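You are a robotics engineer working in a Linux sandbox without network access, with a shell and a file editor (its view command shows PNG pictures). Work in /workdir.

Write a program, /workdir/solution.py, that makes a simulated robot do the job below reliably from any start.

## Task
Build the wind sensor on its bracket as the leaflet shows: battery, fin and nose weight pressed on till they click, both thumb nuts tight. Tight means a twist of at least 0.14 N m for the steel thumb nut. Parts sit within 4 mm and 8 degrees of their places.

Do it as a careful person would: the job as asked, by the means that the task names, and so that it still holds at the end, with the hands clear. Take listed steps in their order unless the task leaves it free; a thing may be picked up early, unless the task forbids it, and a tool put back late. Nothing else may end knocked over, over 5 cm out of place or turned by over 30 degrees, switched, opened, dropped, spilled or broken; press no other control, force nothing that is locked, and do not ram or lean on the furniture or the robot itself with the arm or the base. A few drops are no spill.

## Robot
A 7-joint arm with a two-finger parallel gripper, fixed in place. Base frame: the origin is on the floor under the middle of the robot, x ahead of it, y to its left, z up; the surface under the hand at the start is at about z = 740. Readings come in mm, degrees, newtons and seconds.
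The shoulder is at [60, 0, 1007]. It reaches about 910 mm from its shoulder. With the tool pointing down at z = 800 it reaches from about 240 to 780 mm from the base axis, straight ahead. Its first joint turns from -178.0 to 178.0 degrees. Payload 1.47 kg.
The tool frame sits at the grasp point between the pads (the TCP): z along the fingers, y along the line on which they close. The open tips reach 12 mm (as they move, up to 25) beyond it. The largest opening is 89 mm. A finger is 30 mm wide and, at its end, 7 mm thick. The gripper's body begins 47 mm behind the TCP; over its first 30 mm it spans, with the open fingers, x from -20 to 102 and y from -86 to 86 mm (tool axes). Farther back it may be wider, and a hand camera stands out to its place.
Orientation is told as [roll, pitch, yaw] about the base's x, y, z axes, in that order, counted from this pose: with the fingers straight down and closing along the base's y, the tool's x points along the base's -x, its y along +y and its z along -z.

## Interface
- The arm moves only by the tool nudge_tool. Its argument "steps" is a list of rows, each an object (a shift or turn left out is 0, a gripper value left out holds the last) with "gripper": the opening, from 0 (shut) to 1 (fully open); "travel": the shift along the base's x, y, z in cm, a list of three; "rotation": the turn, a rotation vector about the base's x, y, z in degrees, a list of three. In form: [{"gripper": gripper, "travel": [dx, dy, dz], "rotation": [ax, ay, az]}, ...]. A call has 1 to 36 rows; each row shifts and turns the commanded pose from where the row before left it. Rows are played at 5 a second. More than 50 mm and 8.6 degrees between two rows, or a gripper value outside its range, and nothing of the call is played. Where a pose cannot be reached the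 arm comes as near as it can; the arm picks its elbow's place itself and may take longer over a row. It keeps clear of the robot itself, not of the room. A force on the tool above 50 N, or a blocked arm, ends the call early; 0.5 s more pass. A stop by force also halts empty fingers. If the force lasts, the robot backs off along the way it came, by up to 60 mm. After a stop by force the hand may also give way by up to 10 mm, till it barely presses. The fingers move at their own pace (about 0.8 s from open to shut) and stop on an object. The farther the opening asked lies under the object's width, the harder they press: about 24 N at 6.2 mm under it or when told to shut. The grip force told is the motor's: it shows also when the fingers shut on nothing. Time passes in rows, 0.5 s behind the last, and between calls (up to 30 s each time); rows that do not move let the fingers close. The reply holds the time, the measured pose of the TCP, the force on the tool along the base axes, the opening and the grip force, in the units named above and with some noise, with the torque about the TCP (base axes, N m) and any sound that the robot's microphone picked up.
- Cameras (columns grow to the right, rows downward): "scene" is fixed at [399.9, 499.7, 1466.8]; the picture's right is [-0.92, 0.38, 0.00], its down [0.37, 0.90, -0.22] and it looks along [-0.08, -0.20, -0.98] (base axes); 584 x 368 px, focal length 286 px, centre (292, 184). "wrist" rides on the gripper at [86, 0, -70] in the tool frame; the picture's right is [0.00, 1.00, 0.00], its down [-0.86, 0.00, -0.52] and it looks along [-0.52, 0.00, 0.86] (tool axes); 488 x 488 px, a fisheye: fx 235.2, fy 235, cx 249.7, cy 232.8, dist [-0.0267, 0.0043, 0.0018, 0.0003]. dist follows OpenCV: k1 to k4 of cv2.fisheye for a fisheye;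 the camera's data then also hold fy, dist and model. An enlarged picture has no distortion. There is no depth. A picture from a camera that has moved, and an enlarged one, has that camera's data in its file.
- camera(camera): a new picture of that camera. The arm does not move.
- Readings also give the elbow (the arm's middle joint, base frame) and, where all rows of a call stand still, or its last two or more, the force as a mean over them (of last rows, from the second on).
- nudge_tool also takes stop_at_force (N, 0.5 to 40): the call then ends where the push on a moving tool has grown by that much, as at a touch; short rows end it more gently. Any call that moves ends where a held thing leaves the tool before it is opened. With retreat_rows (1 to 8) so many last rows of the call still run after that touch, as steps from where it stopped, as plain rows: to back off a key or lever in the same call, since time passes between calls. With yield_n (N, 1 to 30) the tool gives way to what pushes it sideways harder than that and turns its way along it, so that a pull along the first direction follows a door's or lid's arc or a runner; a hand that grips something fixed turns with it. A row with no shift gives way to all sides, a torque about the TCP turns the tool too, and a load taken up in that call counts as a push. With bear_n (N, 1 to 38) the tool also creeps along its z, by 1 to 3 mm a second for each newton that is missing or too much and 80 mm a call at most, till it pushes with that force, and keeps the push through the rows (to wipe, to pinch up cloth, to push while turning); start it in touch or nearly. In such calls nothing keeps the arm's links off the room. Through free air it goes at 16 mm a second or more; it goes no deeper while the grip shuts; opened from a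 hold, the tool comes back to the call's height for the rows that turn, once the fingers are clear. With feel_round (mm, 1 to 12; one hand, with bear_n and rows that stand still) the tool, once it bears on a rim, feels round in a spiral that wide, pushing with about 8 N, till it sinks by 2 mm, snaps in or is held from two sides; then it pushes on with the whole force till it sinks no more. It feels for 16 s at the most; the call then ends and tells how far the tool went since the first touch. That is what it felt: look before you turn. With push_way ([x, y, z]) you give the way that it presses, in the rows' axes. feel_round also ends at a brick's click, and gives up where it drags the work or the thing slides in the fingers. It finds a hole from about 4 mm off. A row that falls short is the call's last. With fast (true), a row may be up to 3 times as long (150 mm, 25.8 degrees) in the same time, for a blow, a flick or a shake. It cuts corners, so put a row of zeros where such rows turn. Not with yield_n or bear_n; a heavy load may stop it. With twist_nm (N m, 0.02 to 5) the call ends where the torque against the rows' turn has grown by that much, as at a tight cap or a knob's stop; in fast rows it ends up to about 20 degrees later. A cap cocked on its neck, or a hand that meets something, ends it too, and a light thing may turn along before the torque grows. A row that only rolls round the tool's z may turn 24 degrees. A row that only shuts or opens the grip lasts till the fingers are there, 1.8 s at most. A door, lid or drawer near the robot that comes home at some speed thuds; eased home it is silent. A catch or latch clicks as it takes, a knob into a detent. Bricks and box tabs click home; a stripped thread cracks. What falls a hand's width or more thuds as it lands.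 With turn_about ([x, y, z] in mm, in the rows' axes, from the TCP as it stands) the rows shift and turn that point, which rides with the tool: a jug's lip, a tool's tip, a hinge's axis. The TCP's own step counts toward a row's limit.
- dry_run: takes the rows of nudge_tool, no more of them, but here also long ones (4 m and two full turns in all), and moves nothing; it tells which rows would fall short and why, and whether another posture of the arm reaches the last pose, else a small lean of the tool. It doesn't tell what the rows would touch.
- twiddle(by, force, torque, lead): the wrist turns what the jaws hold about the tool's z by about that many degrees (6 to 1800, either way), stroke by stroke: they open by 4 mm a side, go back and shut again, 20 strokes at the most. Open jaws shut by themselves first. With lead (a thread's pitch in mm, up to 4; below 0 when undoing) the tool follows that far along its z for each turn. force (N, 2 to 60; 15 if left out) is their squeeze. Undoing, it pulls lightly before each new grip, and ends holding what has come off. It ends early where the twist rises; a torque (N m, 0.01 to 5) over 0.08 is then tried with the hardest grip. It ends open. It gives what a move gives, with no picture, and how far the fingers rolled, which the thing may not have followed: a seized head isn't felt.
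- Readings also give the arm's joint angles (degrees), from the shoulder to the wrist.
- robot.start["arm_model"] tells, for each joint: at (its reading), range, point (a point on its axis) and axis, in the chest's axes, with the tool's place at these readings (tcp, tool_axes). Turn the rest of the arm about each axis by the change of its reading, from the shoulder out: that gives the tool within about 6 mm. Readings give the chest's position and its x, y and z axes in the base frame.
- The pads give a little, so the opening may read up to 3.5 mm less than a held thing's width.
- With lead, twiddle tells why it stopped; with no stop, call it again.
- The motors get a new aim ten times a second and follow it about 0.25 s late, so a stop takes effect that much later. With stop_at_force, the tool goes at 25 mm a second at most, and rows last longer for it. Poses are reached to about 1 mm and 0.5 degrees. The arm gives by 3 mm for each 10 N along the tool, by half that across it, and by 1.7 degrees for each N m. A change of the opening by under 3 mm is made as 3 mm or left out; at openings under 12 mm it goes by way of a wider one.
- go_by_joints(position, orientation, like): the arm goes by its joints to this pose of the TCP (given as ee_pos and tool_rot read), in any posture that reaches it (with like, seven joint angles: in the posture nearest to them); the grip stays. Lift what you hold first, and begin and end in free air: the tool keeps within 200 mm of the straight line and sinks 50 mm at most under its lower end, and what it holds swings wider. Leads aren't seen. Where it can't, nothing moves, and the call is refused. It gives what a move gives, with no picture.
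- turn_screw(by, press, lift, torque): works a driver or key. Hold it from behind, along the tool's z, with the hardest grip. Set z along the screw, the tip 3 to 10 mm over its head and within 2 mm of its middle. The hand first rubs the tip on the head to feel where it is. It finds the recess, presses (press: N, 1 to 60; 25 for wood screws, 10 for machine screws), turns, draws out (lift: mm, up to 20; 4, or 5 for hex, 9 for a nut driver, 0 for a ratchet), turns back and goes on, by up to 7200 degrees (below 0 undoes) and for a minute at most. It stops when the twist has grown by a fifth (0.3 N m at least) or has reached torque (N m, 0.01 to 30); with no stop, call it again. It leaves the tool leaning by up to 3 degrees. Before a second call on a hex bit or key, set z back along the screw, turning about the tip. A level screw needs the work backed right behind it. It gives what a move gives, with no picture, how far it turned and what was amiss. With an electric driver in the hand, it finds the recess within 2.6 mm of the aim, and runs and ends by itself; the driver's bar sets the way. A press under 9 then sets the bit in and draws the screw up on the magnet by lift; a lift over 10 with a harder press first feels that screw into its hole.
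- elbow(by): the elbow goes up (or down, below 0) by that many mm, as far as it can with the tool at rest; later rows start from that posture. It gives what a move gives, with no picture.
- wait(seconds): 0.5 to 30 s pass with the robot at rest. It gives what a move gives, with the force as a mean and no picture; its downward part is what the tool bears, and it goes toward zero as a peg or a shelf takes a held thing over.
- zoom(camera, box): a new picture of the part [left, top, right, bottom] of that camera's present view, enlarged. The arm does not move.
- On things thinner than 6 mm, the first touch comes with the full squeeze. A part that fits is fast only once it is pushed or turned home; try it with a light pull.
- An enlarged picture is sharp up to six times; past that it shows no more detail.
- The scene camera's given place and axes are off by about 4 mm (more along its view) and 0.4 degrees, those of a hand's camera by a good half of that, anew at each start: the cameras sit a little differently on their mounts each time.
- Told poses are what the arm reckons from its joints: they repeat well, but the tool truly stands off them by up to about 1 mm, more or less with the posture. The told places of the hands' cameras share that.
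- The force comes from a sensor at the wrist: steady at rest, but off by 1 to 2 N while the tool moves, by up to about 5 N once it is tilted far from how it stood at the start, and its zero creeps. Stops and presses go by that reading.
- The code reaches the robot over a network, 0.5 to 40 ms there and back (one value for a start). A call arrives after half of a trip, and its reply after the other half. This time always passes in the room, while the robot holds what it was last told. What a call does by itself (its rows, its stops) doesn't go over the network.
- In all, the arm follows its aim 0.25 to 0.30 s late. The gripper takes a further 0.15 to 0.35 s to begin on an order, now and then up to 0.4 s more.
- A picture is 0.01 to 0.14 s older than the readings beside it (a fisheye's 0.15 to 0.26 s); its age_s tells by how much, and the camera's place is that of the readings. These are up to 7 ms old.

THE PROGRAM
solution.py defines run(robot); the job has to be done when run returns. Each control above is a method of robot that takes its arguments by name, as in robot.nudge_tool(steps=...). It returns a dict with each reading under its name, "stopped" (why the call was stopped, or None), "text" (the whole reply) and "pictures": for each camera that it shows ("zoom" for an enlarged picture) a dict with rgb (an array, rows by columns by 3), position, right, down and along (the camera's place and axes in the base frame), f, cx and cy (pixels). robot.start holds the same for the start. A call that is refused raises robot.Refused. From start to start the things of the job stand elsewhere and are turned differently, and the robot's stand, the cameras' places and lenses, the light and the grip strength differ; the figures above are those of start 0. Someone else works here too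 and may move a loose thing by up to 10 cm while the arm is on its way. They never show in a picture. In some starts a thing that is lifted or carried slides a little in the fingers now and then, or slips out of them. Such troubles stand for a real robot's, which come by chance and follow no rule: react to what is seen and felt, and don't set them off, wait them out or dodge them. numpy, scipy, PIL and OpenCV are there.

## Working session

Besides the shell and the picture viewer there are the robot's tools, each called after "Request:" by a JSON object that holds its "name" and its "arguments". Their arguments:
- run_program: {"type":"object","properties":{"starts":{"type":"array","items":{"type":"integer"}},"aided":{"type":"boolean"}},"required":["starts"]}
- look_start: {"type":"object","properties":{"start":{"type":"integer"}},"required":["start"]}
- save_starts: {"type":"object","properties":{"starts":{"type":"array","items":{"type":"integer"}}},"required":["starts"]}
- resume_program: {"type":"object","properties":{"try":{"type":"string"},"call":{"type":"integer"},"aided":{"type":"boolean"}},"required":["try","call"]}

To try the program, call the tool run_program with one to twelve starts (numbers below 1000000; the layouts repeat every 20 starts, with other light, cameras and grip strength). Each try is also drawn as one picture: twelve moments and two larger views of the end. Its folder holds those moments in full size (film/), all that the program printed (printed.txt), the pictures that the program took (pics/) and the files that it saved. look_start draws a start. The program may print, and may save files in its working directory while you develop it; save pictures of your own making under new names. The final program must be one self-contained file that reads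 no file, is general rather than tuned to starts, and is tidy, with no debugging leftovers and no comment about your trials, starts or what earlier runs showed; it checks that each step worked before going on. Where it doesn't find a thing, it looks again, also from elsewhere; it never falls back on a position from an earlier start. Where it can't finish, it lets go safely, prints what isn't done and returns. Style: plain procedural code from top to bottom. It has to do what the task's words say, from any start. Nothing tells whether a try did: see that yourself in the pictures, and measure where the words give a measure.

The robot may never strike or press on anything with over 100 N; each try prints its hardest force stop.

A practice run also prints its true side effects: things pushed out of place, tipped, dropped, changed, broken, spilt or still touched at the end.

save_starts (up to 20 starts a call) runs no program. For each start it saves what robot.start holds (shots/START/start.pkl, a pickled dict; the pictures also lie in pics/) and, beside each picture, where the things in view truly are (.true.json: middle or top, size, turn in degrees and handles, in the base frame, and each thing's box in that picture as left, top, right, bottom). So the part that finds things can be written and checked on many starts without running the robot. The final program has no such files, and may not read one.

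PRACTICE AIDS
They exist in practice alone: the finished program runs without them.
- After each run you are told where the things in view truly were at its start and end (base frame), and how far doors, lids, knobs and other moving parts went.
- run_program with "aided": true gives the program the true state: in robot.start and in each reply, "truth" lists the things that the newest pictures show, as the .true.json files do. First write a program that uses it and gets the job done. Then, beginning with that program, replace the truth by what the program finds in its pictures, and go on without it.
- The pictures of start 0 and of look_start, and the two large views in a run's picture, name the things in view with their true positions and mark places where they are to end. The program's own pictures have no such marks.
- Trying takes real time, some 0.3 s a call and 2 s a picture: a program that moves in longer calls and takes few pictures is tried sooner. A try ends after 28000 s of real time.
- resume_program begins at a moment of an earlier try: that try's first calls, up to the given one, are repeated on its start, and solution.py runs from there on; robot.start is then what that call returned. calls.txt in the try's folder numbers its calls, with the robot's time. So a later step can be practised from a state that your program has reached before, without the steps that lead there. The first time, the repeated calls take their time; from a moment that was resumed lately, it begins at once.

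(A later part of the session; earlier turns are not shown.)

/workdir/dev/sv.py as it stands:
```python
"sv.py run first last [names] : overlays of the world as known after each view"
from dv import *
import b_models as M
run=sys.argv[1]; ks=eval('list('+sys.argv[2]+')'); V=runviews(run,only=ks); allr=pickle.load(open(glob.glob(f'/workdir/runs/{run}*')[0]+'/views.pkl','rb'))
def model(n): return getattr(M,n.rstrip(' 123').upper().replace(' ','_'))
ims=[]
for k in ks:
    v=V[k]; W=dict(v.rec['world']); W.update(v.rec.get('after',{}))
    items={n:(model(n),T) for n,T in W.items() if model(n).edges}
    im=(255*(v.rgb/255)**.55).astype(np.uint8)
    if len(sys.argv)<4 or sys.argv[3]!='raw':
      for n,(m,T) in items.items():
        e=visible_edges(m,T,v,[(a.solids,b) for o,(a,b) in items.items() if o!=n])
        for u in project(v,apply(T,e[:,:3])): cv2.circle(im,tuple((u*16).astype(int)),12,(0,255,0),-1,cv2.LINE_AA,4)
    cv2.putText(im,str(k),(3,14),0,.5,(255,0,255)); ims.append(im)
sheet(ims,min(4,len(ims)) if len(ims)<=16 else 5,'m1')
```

```bash
cd /workdir/dev; grep -v '^#' ../runs/012*/log.txt | sed -n '28,36p' | cut -c1-380; python3 sv.py 012 '(5,6,7,8,9,10,11,12)' raw
```

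```text
186 wait {'seconds': 0.6} t 238.2 real 48 [464.9, 360.9, 847.5] [77.9, -0.3, -58.8] [-2.4, 0.7, -0.4] [0.02, -0.12, -0.27] 37.5 19.5 [46.9, 17.1, 0.8, 143.9, -161.2, 59.8, 83.3] {'mean force': [-2.11, 0.79, -0.33]} 
187 zoom {'camera': 'wrist', 'box': [162, 157, 331, 326]} t None real 50 6 {} 
188 nudge_tool {'steps': (15, [0.0, 0.0, -15.0], [-0.0, 0.0, -0.0]), 'stop_at_force': 3} t 240.9 real 53 [465.7, 361.3, 840.5] [77.9, -0.3, -58.8] [-2.3, 1.0, -0.4] [0.0, -0.11, -0.29] 37.5 19.7 [46.8, 18.5, 0.9, 143.6, -161.4, 60.9, 83.7] {'stopped': 'stopped in row 11: the force on the tool changed by as much as was ask'} 
189 nudge_tool {'steps': (8, [0.0, 0.0, 0.0], [0.0, 0.0, 0.0]), 'push_way': [0, 0, -1], 'bear_n': 5, 'yield_n': 1} t 243.1 real 57 [465.8, 361.3, 830.8] [78.4, 0.3, -58.9] [-1.6, -0.4, 4.4] [0.28, -0.05, -0.27] 37.3 19.4 [46.7, 20.7, 1.1, 143.4, -161.6, 63.4, 84.9] {'mean force': [-1.94, 0.27, 1.95]} 
190 nudge_tool {'steps': (8, [0.0, 0.0, 0.0], [0.0, 0.0, 0.0]), 'push_way': [0, 0, -1], 'bear_n': 9, 'yield_n': 1} t 245.2 real 61 [467.7, 360.2, 825.7] [78.8, 0.1, -58.9] [-1.3, -1.2, 7.3] [0.23, -0.09, -0.33] 36.7 22.5 [46.6, 22.0, 1.0, 143.2, -162.1, 64.7, 85.2] {'mean force': [-1.32, -0.81, 6.35]} 
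191 wait {'seconds': 0.6} t 246.4 real 63 [467.8, 360.2, 825.8] [78.9, 0.2, -58.9] [-1.1, -0.7, 7.5] [0.26, -0.07, -0.29] 36.7 22.6 [46.6, 22.0, 1.0, 143.2, -162.1, 64.8, 85.2] {'mean force': [-1.11, -0.68, 7.35]} 
192 zoom {'camera': 'wrist', 'box': [162, 158, 331, 326]} t None real 64 7 {} 
193 nudge_tool {'steps': (1, [0.0, 0.0, 0.0], [0.0, 0.0, 0.0])} t 248.0 real 66 [467.8, 360.0, 825.9] [78.9, 0.1, -58.9] [-2.0, 0.7, -0.1] [0.0, -0.07, -0.23] 51.6 0.2 [46.5, 22.0, 1.1, 143.2, -162.1, 64.9, 85.1] {'mean force': [-2.01, 0.56, 0.17]} 
194 nudge_tool {'steps': (5, [-33.59, -20.28, 7.77], [0.0, 0.0, 0.0])} t 249.6 real 67 [431.9, 339.0, 829.4] [77.9, -0.1, -58.4] [-2.0, 0.9, -0.1] [-0.01, -0.09, -0.26] 51.6 0.1 [47.3, 16.5, 2.3, 151.1, -160.6, 66.3, 85.1] {} 
```

View /workdir/pics/m1.png

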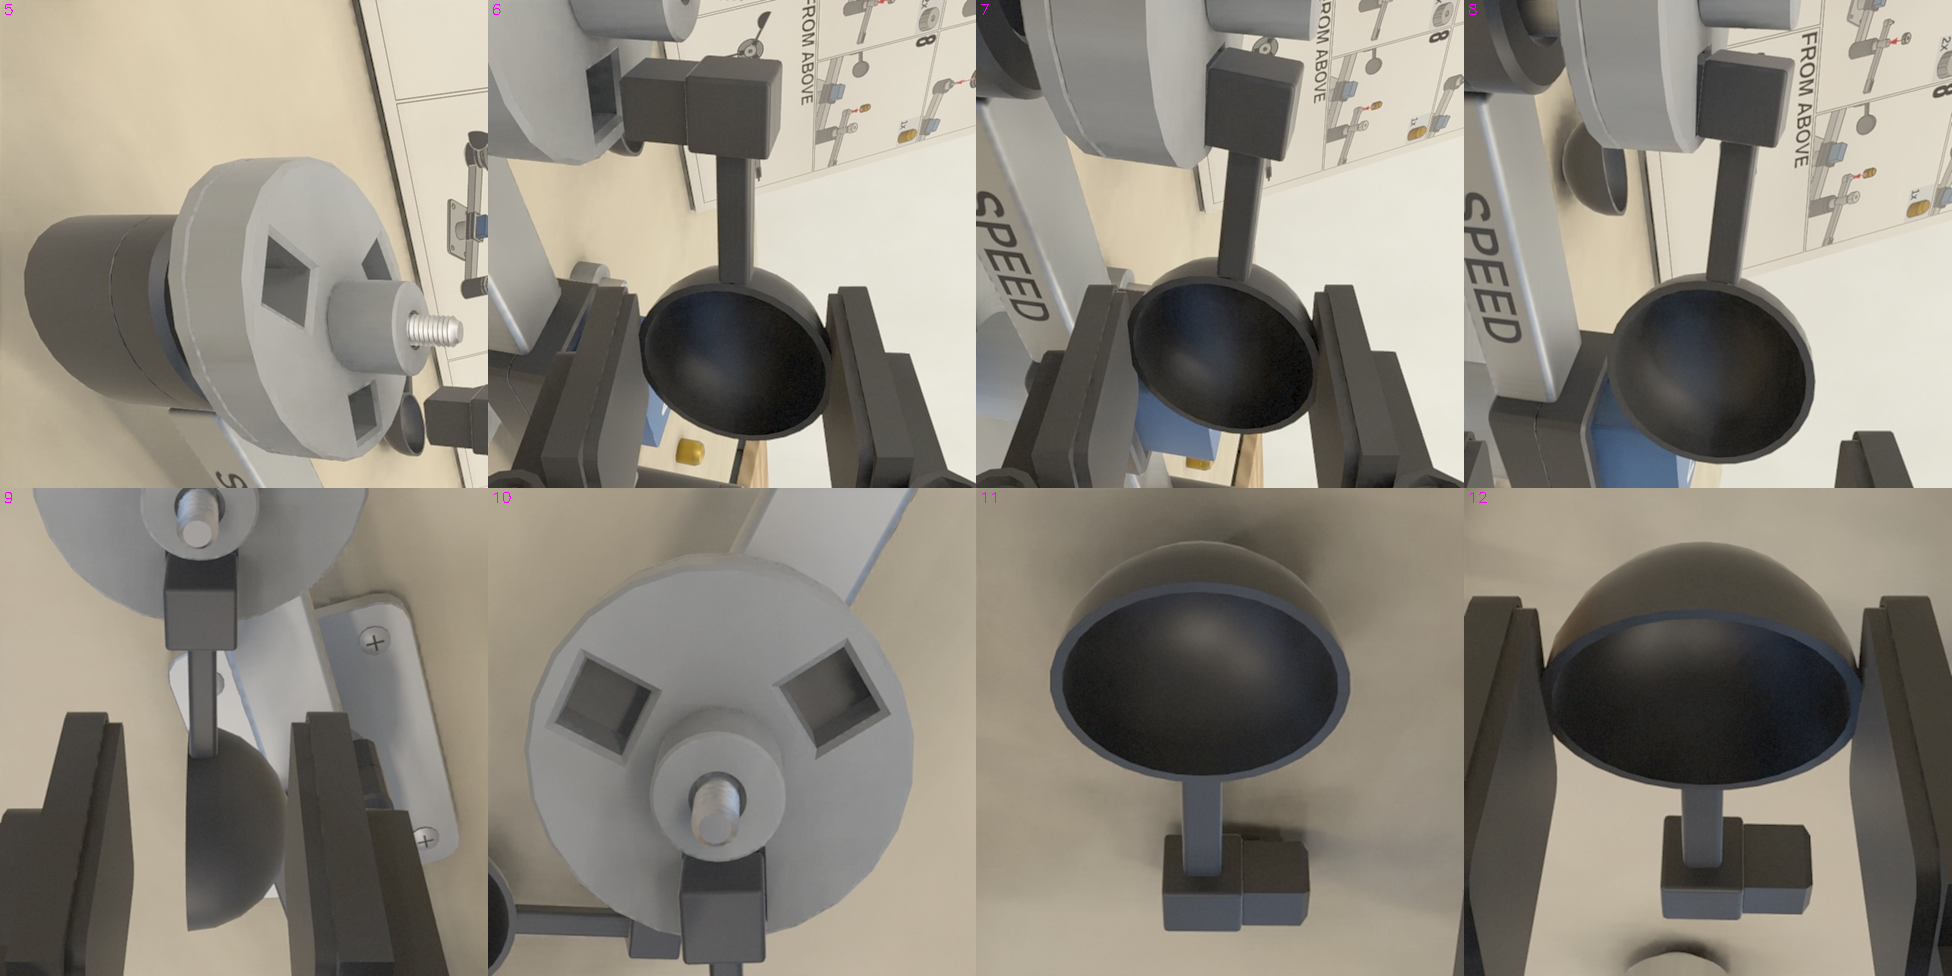

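```bash
cd /workdir; ls; ls dev; wc -l dev/*.py
```

```text
__pycache__
dev
pics
runs
shots
solution.py
start0
a_geom.py
b_models.py
base.py
build.sh
c_fit.py
cal0.pkl
d_arm.py
dbg.py
dv.py
e1.py
e2.py
e3.py
e4.py
e_hand.py
gr.py
lay.py
mont.py
obs7.pkl
p7.pkl
pf.py
sv.py
t1.py
t10.py
t11.py
t2.py
t3.py
t4.py
t5.py
t6.py
t7.py
t8.py
t9.py
tri.py
  180 dev/a_geom.py
  100 dev/b_models.py
   58 dev/base.py
  146 dev/c_fit.py
  274 dev/d_arm.py
   47 dev/dbg.py
  104 dev/dv.py
   21 dev/e1.py
   23 dev/e2.py
   50 dev/e3.py
   58 dev/e4.py
   61 dev/e_hand.py
   21 dev/gr.py
   25 dev/lay.py
    9 dev/mont.py
   34 dev/pf.py
   16 dev/sv.py
    8 dev/t1.py
    6 dev/t10.py
   32 dev/t11.py
   13 dev/t2.py
   12 dev/t3.py
    3 dev/t4.py
   24 dev/t5.py
   12 dev/t6.py
   24 dev/t7.py
   20 dev/t8.py
    7 dev/t9.py
   21 dev/tri.py
 1409 total
```

```bash
cd /workdir/dev; cat a_geom.py b_models.py c_fit.py
```

```text
"""Builds the wind sensor on its bracket, step by step as the leaflet shows.

Lengths are in mm and angles in degrees. A pose is a 4 x 4 matrix in the base frame.
Things are found by fitting edge models to the hand camera's pictures; every part is
measured again in the hand before it is fitted, and checked once it is in place.
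"""
import itertools
from types import SimpleNamespace

import cv2
import numpy as np
from scipy import ndimage
from scipy.spatial.transform import Rotation

TABLE = 740.0
UP = np.array([0.0, 0.0, 1.0])


# ---------------------------------------------------------------- poses

def shift(x=0.0, y=0.0, z=0.0):
    T = np.eye(4)
    T[:3, 3] = x, y, z
    return T


def turn(x=0.0, y=0.0, z=0.0):
    """The pose that turns by this rotation vector."""
    T = np.eye(4)
    T[:3, :3] = Rotation.from_rotvec([x, y, z], degrees=True).as_matrix()
    return T


def nudged(T, v):
    """T shifted by v[:3] and turned by v[3:], both in its own axes."""
    return T @ shift(*v[:3]) @ turn(*v[3:])


def inverse(T):
    return np.linalg.inv(T)


def apply(T, points):
    return np.asarray(points, float) @ T[:3, :3].T + T[:3, 3]


def rotvec(R):
    return Rotation.from_matrix(R[:3, :3]).as_rotvec(degrees=True)


def offset(A, B):
    """How B stands to A: shift and turn in A's axes."""
    D = inverse(A) @ B
    return np.r_[D[:3, 3], rotvec(D)]


def norm(v):
    return np.linalg.norm(v, axis=-1)


def unit(v):
    v = np.asarray(v, float)
    return v / (norm(v)[..., None] + 1e-12)


def wrap(angle, period=360.0):
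    return (angle + period / 2) % period - period / 2


def heading(v):
    return np.degrees(np.arctan2(v[1], v[0]))


def yaw_of(T):
    return heading(T[:3, 0])


def lean_of(T):
    return np.degrees(np.arccos(np.clip(T[2, 2], -1, 1)))


def upright(point, yaw=0.0):
    return shift(*point) @ turn(z=yaw)


# ---------------------------------------------------------------- solids and edges

def box(x0, x1, y0, y1, z0, z1):
    """A solid is a box, cut down to a cylinder or a ball where round_in marks axes."""
    return SimpleNamespace(lo=np.array([x0, y0, z0], float), hi=np.array([x1, y1, z1], float),
                           centre=np.zeros(3), round_in=np.zeros(3), radius=0.0)


def cylinder(radius, z0, z1, x=0.0):
    solid = box(x - radius, x + radius, -radius, radius, z0, z1)
    solid.centre, solid.round_in, solid.radius = np.array([x, 0.0, 0.0]), np.array([1.0, 1, 0]), radius
    return solid


def depth_in(solids, points):
    """How deep the points lie inside the solids (negative: their distance from them)."""
    best = np.full(points.shape[:-1], -np.inf)
    for s in solids:
        out = np.maximum(s.lo - points, points - s.hi)
        if s.radius:
            radial = norm((points - s.centre) * s.round_in) - s.radius
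            out[..., 0] = radial
            if not s.round_in[2]:
                out[..., 1] = radial.clip(max=0)
        best = np.maximum(best, -norm(out.clip(min=0)) - out.max(-1).clip(max=0))
    return best


def hidden_by(solids, points, eye, slack=0.35):
    """Which points the solids hide from the eye."""
    ray = eye - points
    length = norm(ray)
    ray = unit(ray) + 1e-9
    hidden = np.zeros(len(points), bool)
    for s in solids:
        a, b = (s.lo + slack - points) / ray, (s.hi - slack - points) / ray
        near, far = np.minimum(a, b).max(1), np.maximum(a, b).min(1)
        if s.radius:
            p, d = (points - s.centre) * s.round_in, ray * s.round_in
            dd, pd = (d * d).sum(1), (p * d).sum(1)
            root = np.sqrt((pd ** 2 - dd * ((p * p).sum(1) - (s.radius - slack) ** 2)).clip(min=0))
            near, far = np.maximum(near, (-pd - root) / dd), np.minimum(far, (-pd + root) / dd)
        hidden |= (far > near.clip(min=0) + 1e-6) & (near < length)
    return hidden


def line(a, b, step=1.5):
    """An edge is rows of a point and its tangent."""
    a, b = np.array(a, float), np.array(b, float)
    n = max(2, int(norm(b - a) / step))
    along = (np.arange(n)[:, None] + 0.5) / n
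    return np.c_[a + (b - a) * along, np.tile(unit(b - a), (n, 1))]


def outline(corners, trim=0.0, step=1.5):
    corners = np.array(corners, float)
    pairs = zip(corners, np.roll(corners, -1, 0))
    return np.vstack([line(a + unit(b - a) * trim, b - unit(b - a) * trim, step) for a, b in pairs])


def rectangle(x0, x1, y0, y1, z, trim=0.5, step=1.5):
    return outline([(x0, y0, z), (x1, y0, z), (x1, y1, z), (x0, y1, z)], trim, step)


def uprights(x0, x1, y0, y1, z0, z1, step=1.5):
    return np.vstack([line((x, y, z0), (x, y, z1), step) for x in (x0, x1) for y in (y0, y1)])


def box_edges(x0, x1, y0, y1, z0, z1, trim=1.0, step=1.5):
    return np.vstack([rectangle(x0, x1, y0, y1, z0, trim, step), rectangle(x0, x1, y0, y1, z1, trim, step),
                      uprights(x0, x1, y0, y1, z0 + trim, z1 - trim, step)])


def circle(radius, z, x=0.0, y=0.0):
    a = np.linspace(0, 2 * np.pi, int(12 + 3.2 * radius), endpoint=False)
    return np.c_[x + radius * np.cos(a), y + radius * np.sin(a), z + 0 * a, -np.sin(a), np.cos(a), 0 * a]


def moved_edge(T, edge):
    return np.c_[apply(T, edge[:, :3]), edge[:, 3:] @ T[:3, :3].T]


def silhouette(solid, eye):
    """The edge along which a round solid turns away from the eye."""
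    to_eye = (eye - solid.centre) * solid.round_in
    ratio = min(solid.radius / (norm(to_eye) + 1e-9), 1.0)
    facing, spread = unit(to_eye), np.sqrt(1 - ratio ** 2)
    if solid.round_in[2]:
        u = unit(np.cross(facing, [1.0, 0.01, 0.02]))
        ring = np.eye(4)
        ring[:3] = np.c_[u, np.cross(facing, u), facing, solid.centre + facing * solid.radius * ratio]
        edge = moved_edge(ring, circle(solid.radius * spread, 0))
        return edge[((edge[:, :3] > solid.lo) & (edge[:, :3] < solid.hi - [0, 1, 0])).all(1)]
    feet = [solid.centre + solid.radius * (facing * ratio + side * spread * np.cross(UP, facing)) for side in (-1, 1)]
    return np.vstack([line(f + UP * (solid.lo[2] + 1), f + UP * (solid.hi[2] - 1.5)) for f in feet])
from a_geom import *
# ---------------------------------------------------------------- the things

def skin(solids, step):
    """Points all over the surfaces of the solids."""
    points = []
    for s in solids:
        axes = [np.linspace(a, b, int(np.ceil((b - a) / step)) + 1) for a, b in zip(s.lo, s.hi)]
        grid = np.stack(np.meshgrid(*axes), -1).reshape(-1, 3)
        grid = grid[((grid == s.lo) | (grid == s.hi)).any(1)]
        if s.radius:
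            out = (grid - s.centre) * s.round_in
            grid = grid - out * (1 - s.radius / (norm(out) + 1e-9)).clip(min=0)[:, None]
        points.append(grid)
    return np.vstack(points)


def thing(solids, edges, rounds=(), step=3.5, symmetry=360, **more):
    """A model: its solids, its sharp edges, and the round solids whose silhouettes show."""
    return SimpleNamespace(solids=list(solids), edges=list(edges), rounds=list(rounds),
                           skin=skin(solids, step), symmetry=symmetry, **more)


def frame_of(x, y, hole_x, hole_y, z0, z1, at=0.0):
    """Four walls round a rectangular hole."""
    return [box(at - x, at + x, -y, -hole_y, z0, z1), box(at - x, at + x, hole_y, y, z0, z1),
            box(at - x, at - hole_x, -y, y, z0, z1), box(at + hole_x, at + x, -y, y, z0, z1)]


POSTS = [cylinder(19.95, 26, 55, -120), cylinder(19.95, 26, 89, 120),
         cylinder(2.87, 56, 105.5, -120), cylinder(2.87, 90, 139.5, 120)]
BRACKET = thing(
    [box(-48, 48, -35, 35, 0, 6), cylinder(14, 6, 26), box(-102, 102, -10, 10, 26, 42), box(-23, 23, -16, 16, 26, 42)]
    + frame_of(23.3, 16.3, 19.4, 12.4, 42, 55) + POSTS,
    [rectangle(-11.1, -6.9, -4.1, 4.1, 42.05, step=0.7), rectangle(6.9, 11.1, -4.1, 4.1, 42.05, step=0.7),
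     circle(2, 105.8, -120), circle(2, 139.8, 120), circle(12.54, 55.9, -120), circle(12.54, 89.9, 120),
     circle(19.97, 54.3, -120), circle(19.97, 88.3, 120), rectangle(-19.5, 19.5, -12.5, 12.5, 56),
     rectangle(-23.3, 23.3, -16.3, 16.3, 54.5, 4), rectangle(-47.7, 47.7, -34.7, 34.7, 5.7, 9, 3),
     circle(20, 26, -120), circle(20, 26, 120)], POSTS)


def round_thing(steps, circles, symmetry=0, **more):
    """A turned part: (radius, foot, top) of each step, and (radius, height) of each circular edge."""
    solids = [cylinder(*step) for step in steps]
    return thing(solids, [circle(*c) for c in circles], solids, symmetry=symmetry, **more)


BATTERY = thing([box(-18, 18, -11, 11, 0, 32)], [box_edges(-17.8, 17.8, -10.8, 10.8, 0.2, 31.9, 1.5)], symmetry=180)
BEARING = round_thing([(11, 0, 21.2)], [(8.92, 22.05), (5.6, 22.05), (3.33, 21), (10.97, 21.3), (11, 0.45)])
NUT = round_thing([(13.9, 4, 15)], [(12.92, 16), (3.92, 16), (3.3, 15.3), (13.7, 4)])
NUT.solids.append(cylinder(8, 0, 4))
NOSE = round_thing([(10, 0, 18)], [(7, 22), (9.9, 0.3)])
NOSE.solids.append(cylinder(7, 18, 22))

SOCKETS = [turn(z=angle) @ shift(18.4, 0, 14) for angle in (30, 150, 270)]
SOCKET_MOUTH = [rectangle(-6.23, 6.23, -6.23, 6.23, 0, step=1), rectangle(-5.2, 5.2, -5.2, 5.2, -1, step=1)]
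HUB = round_thing([(27.95, 0, 13.2), (9, 14, 27.9)], [(27.94, 13.2), (27.94, 0), (8.98, 27.45), (3.8, 28), (9, 14)], 120)
HUB.edges += [moved_edge(socket, edge) for socket in SOCKETS for edge in SOCKET_MOUTH]

VANE_ROUNDS = [cylinder(9.9, 0, 28), cylinder(9.9, 0, 11.8, -51), cylinder(4, 12, 23, -51)]
VANE = thing(VANE_ROUNDS + [box(-42, 94, -5.8, 5.8, 0, 11.8), box(93.6, 128.7, -6.9, 6.9, 0, 15.3)],
             [circle(9.93, 27.8), circle(3.1, 27.7), circle(9.9, 11.8, -51), circle(2.8, 24.1, -51), circle(9.9, 0.2, -51),
              rectangle(99, 124.7, -2.2, 2.2, 15.5, step=1), box_edges(93.6, 128.7, -6.9, 6.9, 0.2, 15.5, 2)]
             + [line((a, y, z), (b, y, z), 2.5) for y in (-5.8, 5.8) for z in (0.2, 11.8) for a, b in ((-42, -10), (10, 93))],
             VANE_ROUNDS)

FIN_OUTLINE = [(-18, 0), (18, 0), (30, 27), (30, 72), (12, 72)]
FIN = thing([box(-12, 12, -2, 2, -12, 0)] + [box(-18 + (z + 6) / 2.4, min(30, 18 + (z + 6) / 2.25), -2, 2, z, z + 12) for z in range(0, 72, 12)],
            [outline([(x, y, z) for x, z in FIN_OUTLINE], 1) for y in (-2, 2)])
FIN_STAND = thing([box(-40, 40, -25, 25, 0, 17)], [rectangle(-39.8, 39.8, -24.8, 24.8, z, 5, 2.5) for z in (0.3, 16.8)])

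BOWL = box(31.8, 71.8, -3.1, 16.9, -13.3, 26.7)
BOWL.centre, BOWL.round_in, BOWL.radius = np.array([51.8, -3.1, 6.7]), np.ones(3), 19.87
RIM = shift(*BOWL.centre) @ turn(x=90)
CUP = thing([box(-6, 6, -5.6, 5.6, 0, 13.2), box(-5, 5, -5, 5, -10.8, 0), box(6, 33, -2, 2, 3.9, 9.7), BOWL],
            [box_edges(-5.95, 5.95, -5.56, 5.56, 0.1, 13.17, step=1), uprights(-5, 5, -5, 5, -8.5, -0.5, 1),
             rectangle(-3.9, 3.9, -3.9, 3.9, -10.8, step=1), rectangle(-5, 5, -5, 5, -9.6, step=1),
             moved_edge(RIM, circle(20, 0)), moved_edge(RIM, circle(18.3, 0))]
            + [line((7, y, z), (31, y, z)) for y in (-2, 2) for z in (3.9, 9.7)], [BOWL])
CUP_STAND = thing([box(-95, 95, -38, 38, 0, 5), box(-95, 95, -38, -8, 0, 20), box(-95, 95, -1, 5, 0, 23.5)],
                  [rectangle(-95, 95, -38, 38, 0.3, 5, 4), rectangle(-95, 95, -38, -8, 20, 5, 4), rectangle(-95, 95, -1, 5, 23.5, 1, 4)]
                  + [moved_edge(shift(x, -23, 20), SOCKET_MOUTH[0]) for x in (-65, -5, 55)], step=5)

LEAFLET = thing([box(-210, 210, -96, 96, 0, 10)] + [box(-210, 210, -100 + 19.3 * k, 96, 0, 26.5 * (k + 1)) for k in range(10)], [], step=20)


def tip_of(opening):
    """How far the fingertips reach beyond the TCP: they swing on links."""
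    return np.sqrt(55.0 ** 2 - (opening / 2 - 9) ** 2) - 29.6


def hand_solids(opening):
    tip, half = tip_of(opening), opening / 2
    solids = [box(-27, 27, -52, 52, -100, -47), box(-37, 37, -52, 52, -190, -100), box(70, 108, -17, 17, -100, -64),
              box(30, 80, -7, 7, -125, -85), box(-56, -30, -19, 19, -122, -81)]
    for x, y0, y1, z0, z1 in ((15, half, half + 6.5, tip - 40, tip), (8.5, half + 6, half + 13.5, tip - 42, tip - 9),
                              (15, half + 2, half + 19, tip - 53, tip - 39), (15, half / 2, half + 30, -60, tip - 52),
                              (8, half, 53 + 0.39 * opening, -90, -34 - 0.2 * opening)):
        solids += [box(-x, x, y0, y1, z0, z1), box(-x, x, -y1, -y0, z0, z1)]
    return solids
from b_models import *
# ---------------------------------------------------------------- fitting models to pictures

def project(view, points):
    """Pixel places of points of the base frame."""
    p = (np.asarray(points, float) - view.pose[:3, 3]) @ view.pose[:3, :3]
    if view.fisheye is None:
        return view.middle + view.f * p[..., :2] / p[..., 2:].clip(min=1.0)
    r = norm(p[..., :2]) + 1e-9
    a = np.arctan2(r, p[..., 2])
    bent = a * (1 + sum(k * a ** (2 * i + 2) for i, k in enumerate(view.fisheye)))
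    return view.middle + view.f * p[..., :2] * (bent / r)[..., None]


def inside(view, pixels, margin=2.0):
    rows, columns = view.rgb.shape[:2]
    return ((pixels > margin) & (pixels < np.array([columns, rows]) - 1 - margin)).all(-1)


def sample(image, pixels):
    flat = pixels.reshape(-1, 2).astype(np.float32)
    padded = np.zeros((-(-len(flat) // 512) * 512 + 512, 2), np.float32)
    padded[:len(flat)] = flat
    values = cv2.remap(image, padded.reshape(-1, 512, 2), None, cv2.INTER_LINEAR, borderMode=cv2.BORDER_REPLICATE)
    return values.reshape(len(padded), -1)[:len(flat)].reshape(*pixels.shape[:-1], -1)


def make_view(picture):
    """A picture with its camera; blockers are the (solids, pose) of the hand as it stood."""
    told = np.eye(4)
    told[:3, :3] = Rotation.from_matrix(np.c_[picture["right"], picture["down"], picture["along"]]).as_matrix()
    told[:3, 3] = picture["position"]
    rgb = np.asarray(picture["rgb"], np.float32)
    return SimpleNamespace(rgb=rgb, tone=np.sqrt(cv2.GaussianBlur(rgb, (0, 0), 0.8) + 6), told=told,
                           pose=told, f=picture["f"], middle=np.array([picture["cx"], picture["cy"]]) - 0.5,
                           fisheye=picture["dist"] if picture.get("model") == "fisheye" else None,
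                           blockers=[])


def seen(view, points, others=()):
    """Which points of the base frame are in the picture and not behind the hand or the others."""
    eye = view.pose[:3, 3]
    ok = inside(view, project(view, points)) & ((points - eye) @ view.pose[:3, 2] > 10)
    for solids, T in list(others) + view.blockers:
        back = inverse(T)
        ok[ok] = ~hidden_by(solids, apply(back, points[ok]), apply(back, eye), slack=-0.3)
    return ok


def visible_edges(model, T, view, others=()):
    eye = apply(inverse(T), view.pose[:3, 3])
    edges = np.vstack(model.edges + [silhouette(s, eye) for s in model.rounds])
    edges = edges[~hidden_by(model.solids, edges[:, :3], eye)]
    edges = edges[norm(np.cross(edges[:, 3:], unit(eye - edges[:, :3]))) > 0.15]
    return edges[seen(view, apply(T, edges[:, :3]), others)]


def edge_normals(view, T, edges):
    """Pixel places, unit normals and pixels per mm of model edges."""
    points = apply(T, edges[:, :3])
    pixels = project(view, points)
    tangent = unit(project(view, apply(T, edges[:, :3] + 0.2 * edges[:, 3:])) - pixels)
    away = points - view.pose[:3, 3]
    scale = view.f / (away @ view.pose[:3, 2] if view.fisheye is None else norm(away))
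    return pixels, tangent @ [[0, 1], [-1, 0]], scale


def edge_matches(model, T, view, reach, others=()):
    """For each visible edge point, the three strongest steps of colour across it within reach."""
    edges = visible_edges(model, T, view, others)
    if len(edges) < 4:
        return None
    pixels, normal, scale = edge_normals(view, T, edges)
    half = int(max(3, reach * np.median(scale))) + 2
    across = np.arange(-half, half + 1.0)
    spots = pixels[:, None] + across[:, None] * normal[:, None]
    side = (normal @ [[0, 1], [-1, 0]])[:, None] * np.clip(0.5 * np.median(scale), 0.7, 2.5)
    profile = sum(sample(view.tone, spots + k * side) for k in (-1, -0.5, 0, 0.5, 1)) / 5
    slope = norm(profile[:, 2:] - profile[:, :-2]) * inside(view, spots[:, 1:-1], 1)
    a, b, c = slope[:, :-2], slope[:, 1:-1], slope[:, 2:]
    peaks = np.where((b >= a) & (b > c), b, 0)
    place = across[2:-2] + (0.5 * (a - c) / (a - 2 * b + c - 1e-6)).clip(-0.5, 0.5)
    best = np.argsort(-peaks, 1)[:, :3]
    strength = np.take_along_axis(peaks, best, 1)
    return SimpleNamespace(view=view, points=edges[:, :3], normal=normal, scale=scale,
                           targets=(pixels * normal).sum(1)[:, None] + np.take_along_axis(place, best, 1),
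                           strength=(strength - 0.12).clip(min=0) / (strength + 0.35))


def edge_errors(match, T, camera=None):
    """Distances in mm from the model's edge points to their candidate steps."""
    view = match.view if camera is None else SimpleNamespace(**{**vars(match.view), "pose": camera})
    across = (project(view, apply(T, match.points)) * match.normal).sum(1)
    return (match.targets - across[:, None]) / match.scale[:, None]


def settle(errors, strength, spread, start, width):
    """Robust least squares: errors(v) gives candidates' errors, spread is each parameter's prior."""
    v, free = start.copy(), np.flatnonzero(spread > 0)
    base = errors(start)
    slopes = np.stack([(base - errors(start + 0.01 * np.eye(len(v))[i]))[:, 0] / 0.01 for i in free], 1)
    rows = np.arange(len(base))
    for narrow in (1.0, 1.0, 0.8, 0.6, 0.5, 0.5):
        error = base - (slopes @ (v - start)[free])[:, None]
        weight = strength / (1 + (error / (width * narrow)) ** 2) ** 2
        pick = weight.argmax(1)
        error, weight = error[rows, pick], weight[rows, pick] / (0.25 + 0.5 * width) ** 2
        normal = (slopes * weight[:, None]).T @ slopes + np.diag(spread[free] ** -2.0)
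        v[free] += np.linalg.solve(normal, slopes.T @ (weight * error) - v[free] / spread[free] ** 2)
    return v


def fit(model, guess, views, spread, reach=3.0, others=()):
    """The pose near the guess at which the model's edges lie on the pictures' edges.

    spread tells how far each shift and turn, in the model's own axes, may be off. Also gives
    the share of the visible edges that found support.
    """
    spread, v, support = np.array(spread, float), np.zeros(6), 0.0
    for width in (reach, reach * 0.6, max(0.8, reach * 0.3), 0.7, 0.5):
        T = nudged(guess, v)
        matches = [m for m in (edge_matches(model, T, view, 1.5 * width, others) for view in views) if m]
        if not matches:
            return guess, 0.0
        strength = np.vstack([m.strength for m in matches])
        errors = lambda u: np.vstack([edge_errors(m, nudged(guess, u)) for m in matches])
        v = settle(errors, strength, spread, v, width)
        blur = np.concatenate([np.maximum(0.45, 0.8 / m.scale) for m in matches])[:, None]
        support = ((abs(errors(v)) < blur) * (strength / 0.3).clip(max=1)).max(1).mean()
    return nudged(guess, v), support


def calibrate(model, guess, views, others=()):
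    """How the camera sits on its mount, and the pose of a fixed thing seen from several sides."""
    spread, v = np.array([3, 3, 3, 0.4, 0.4, 0.4, 5, 5, 0.02, 0, 0, 2]), np.zeros(12)
    for width in (4.0, 3.0, 2.0, 1.2, 0.8, 0.6, 0.5):
        for view in views:
            view.pose = nudged(view.told, v[:6])
        matches = [m for m in (edge_matches(model, nudged(guess, v[6:]), view, 1.5 * width, others)
                               for view in views) if m]
        errors = lambda u: np.vstack([edge_errors(m, nudged(guess, u[6:]), nudged(m.view.told, u[:6]))
                                      for m in matches])
        v = settle(errors, np.vstack([m.strength for m in matches]), spread, v, width)
    for view in views:
        view.pose = nudged(view.told, v[:6])
    return nudged(np.eye(4), v[:6]), nudged(guess, v[6:])
```

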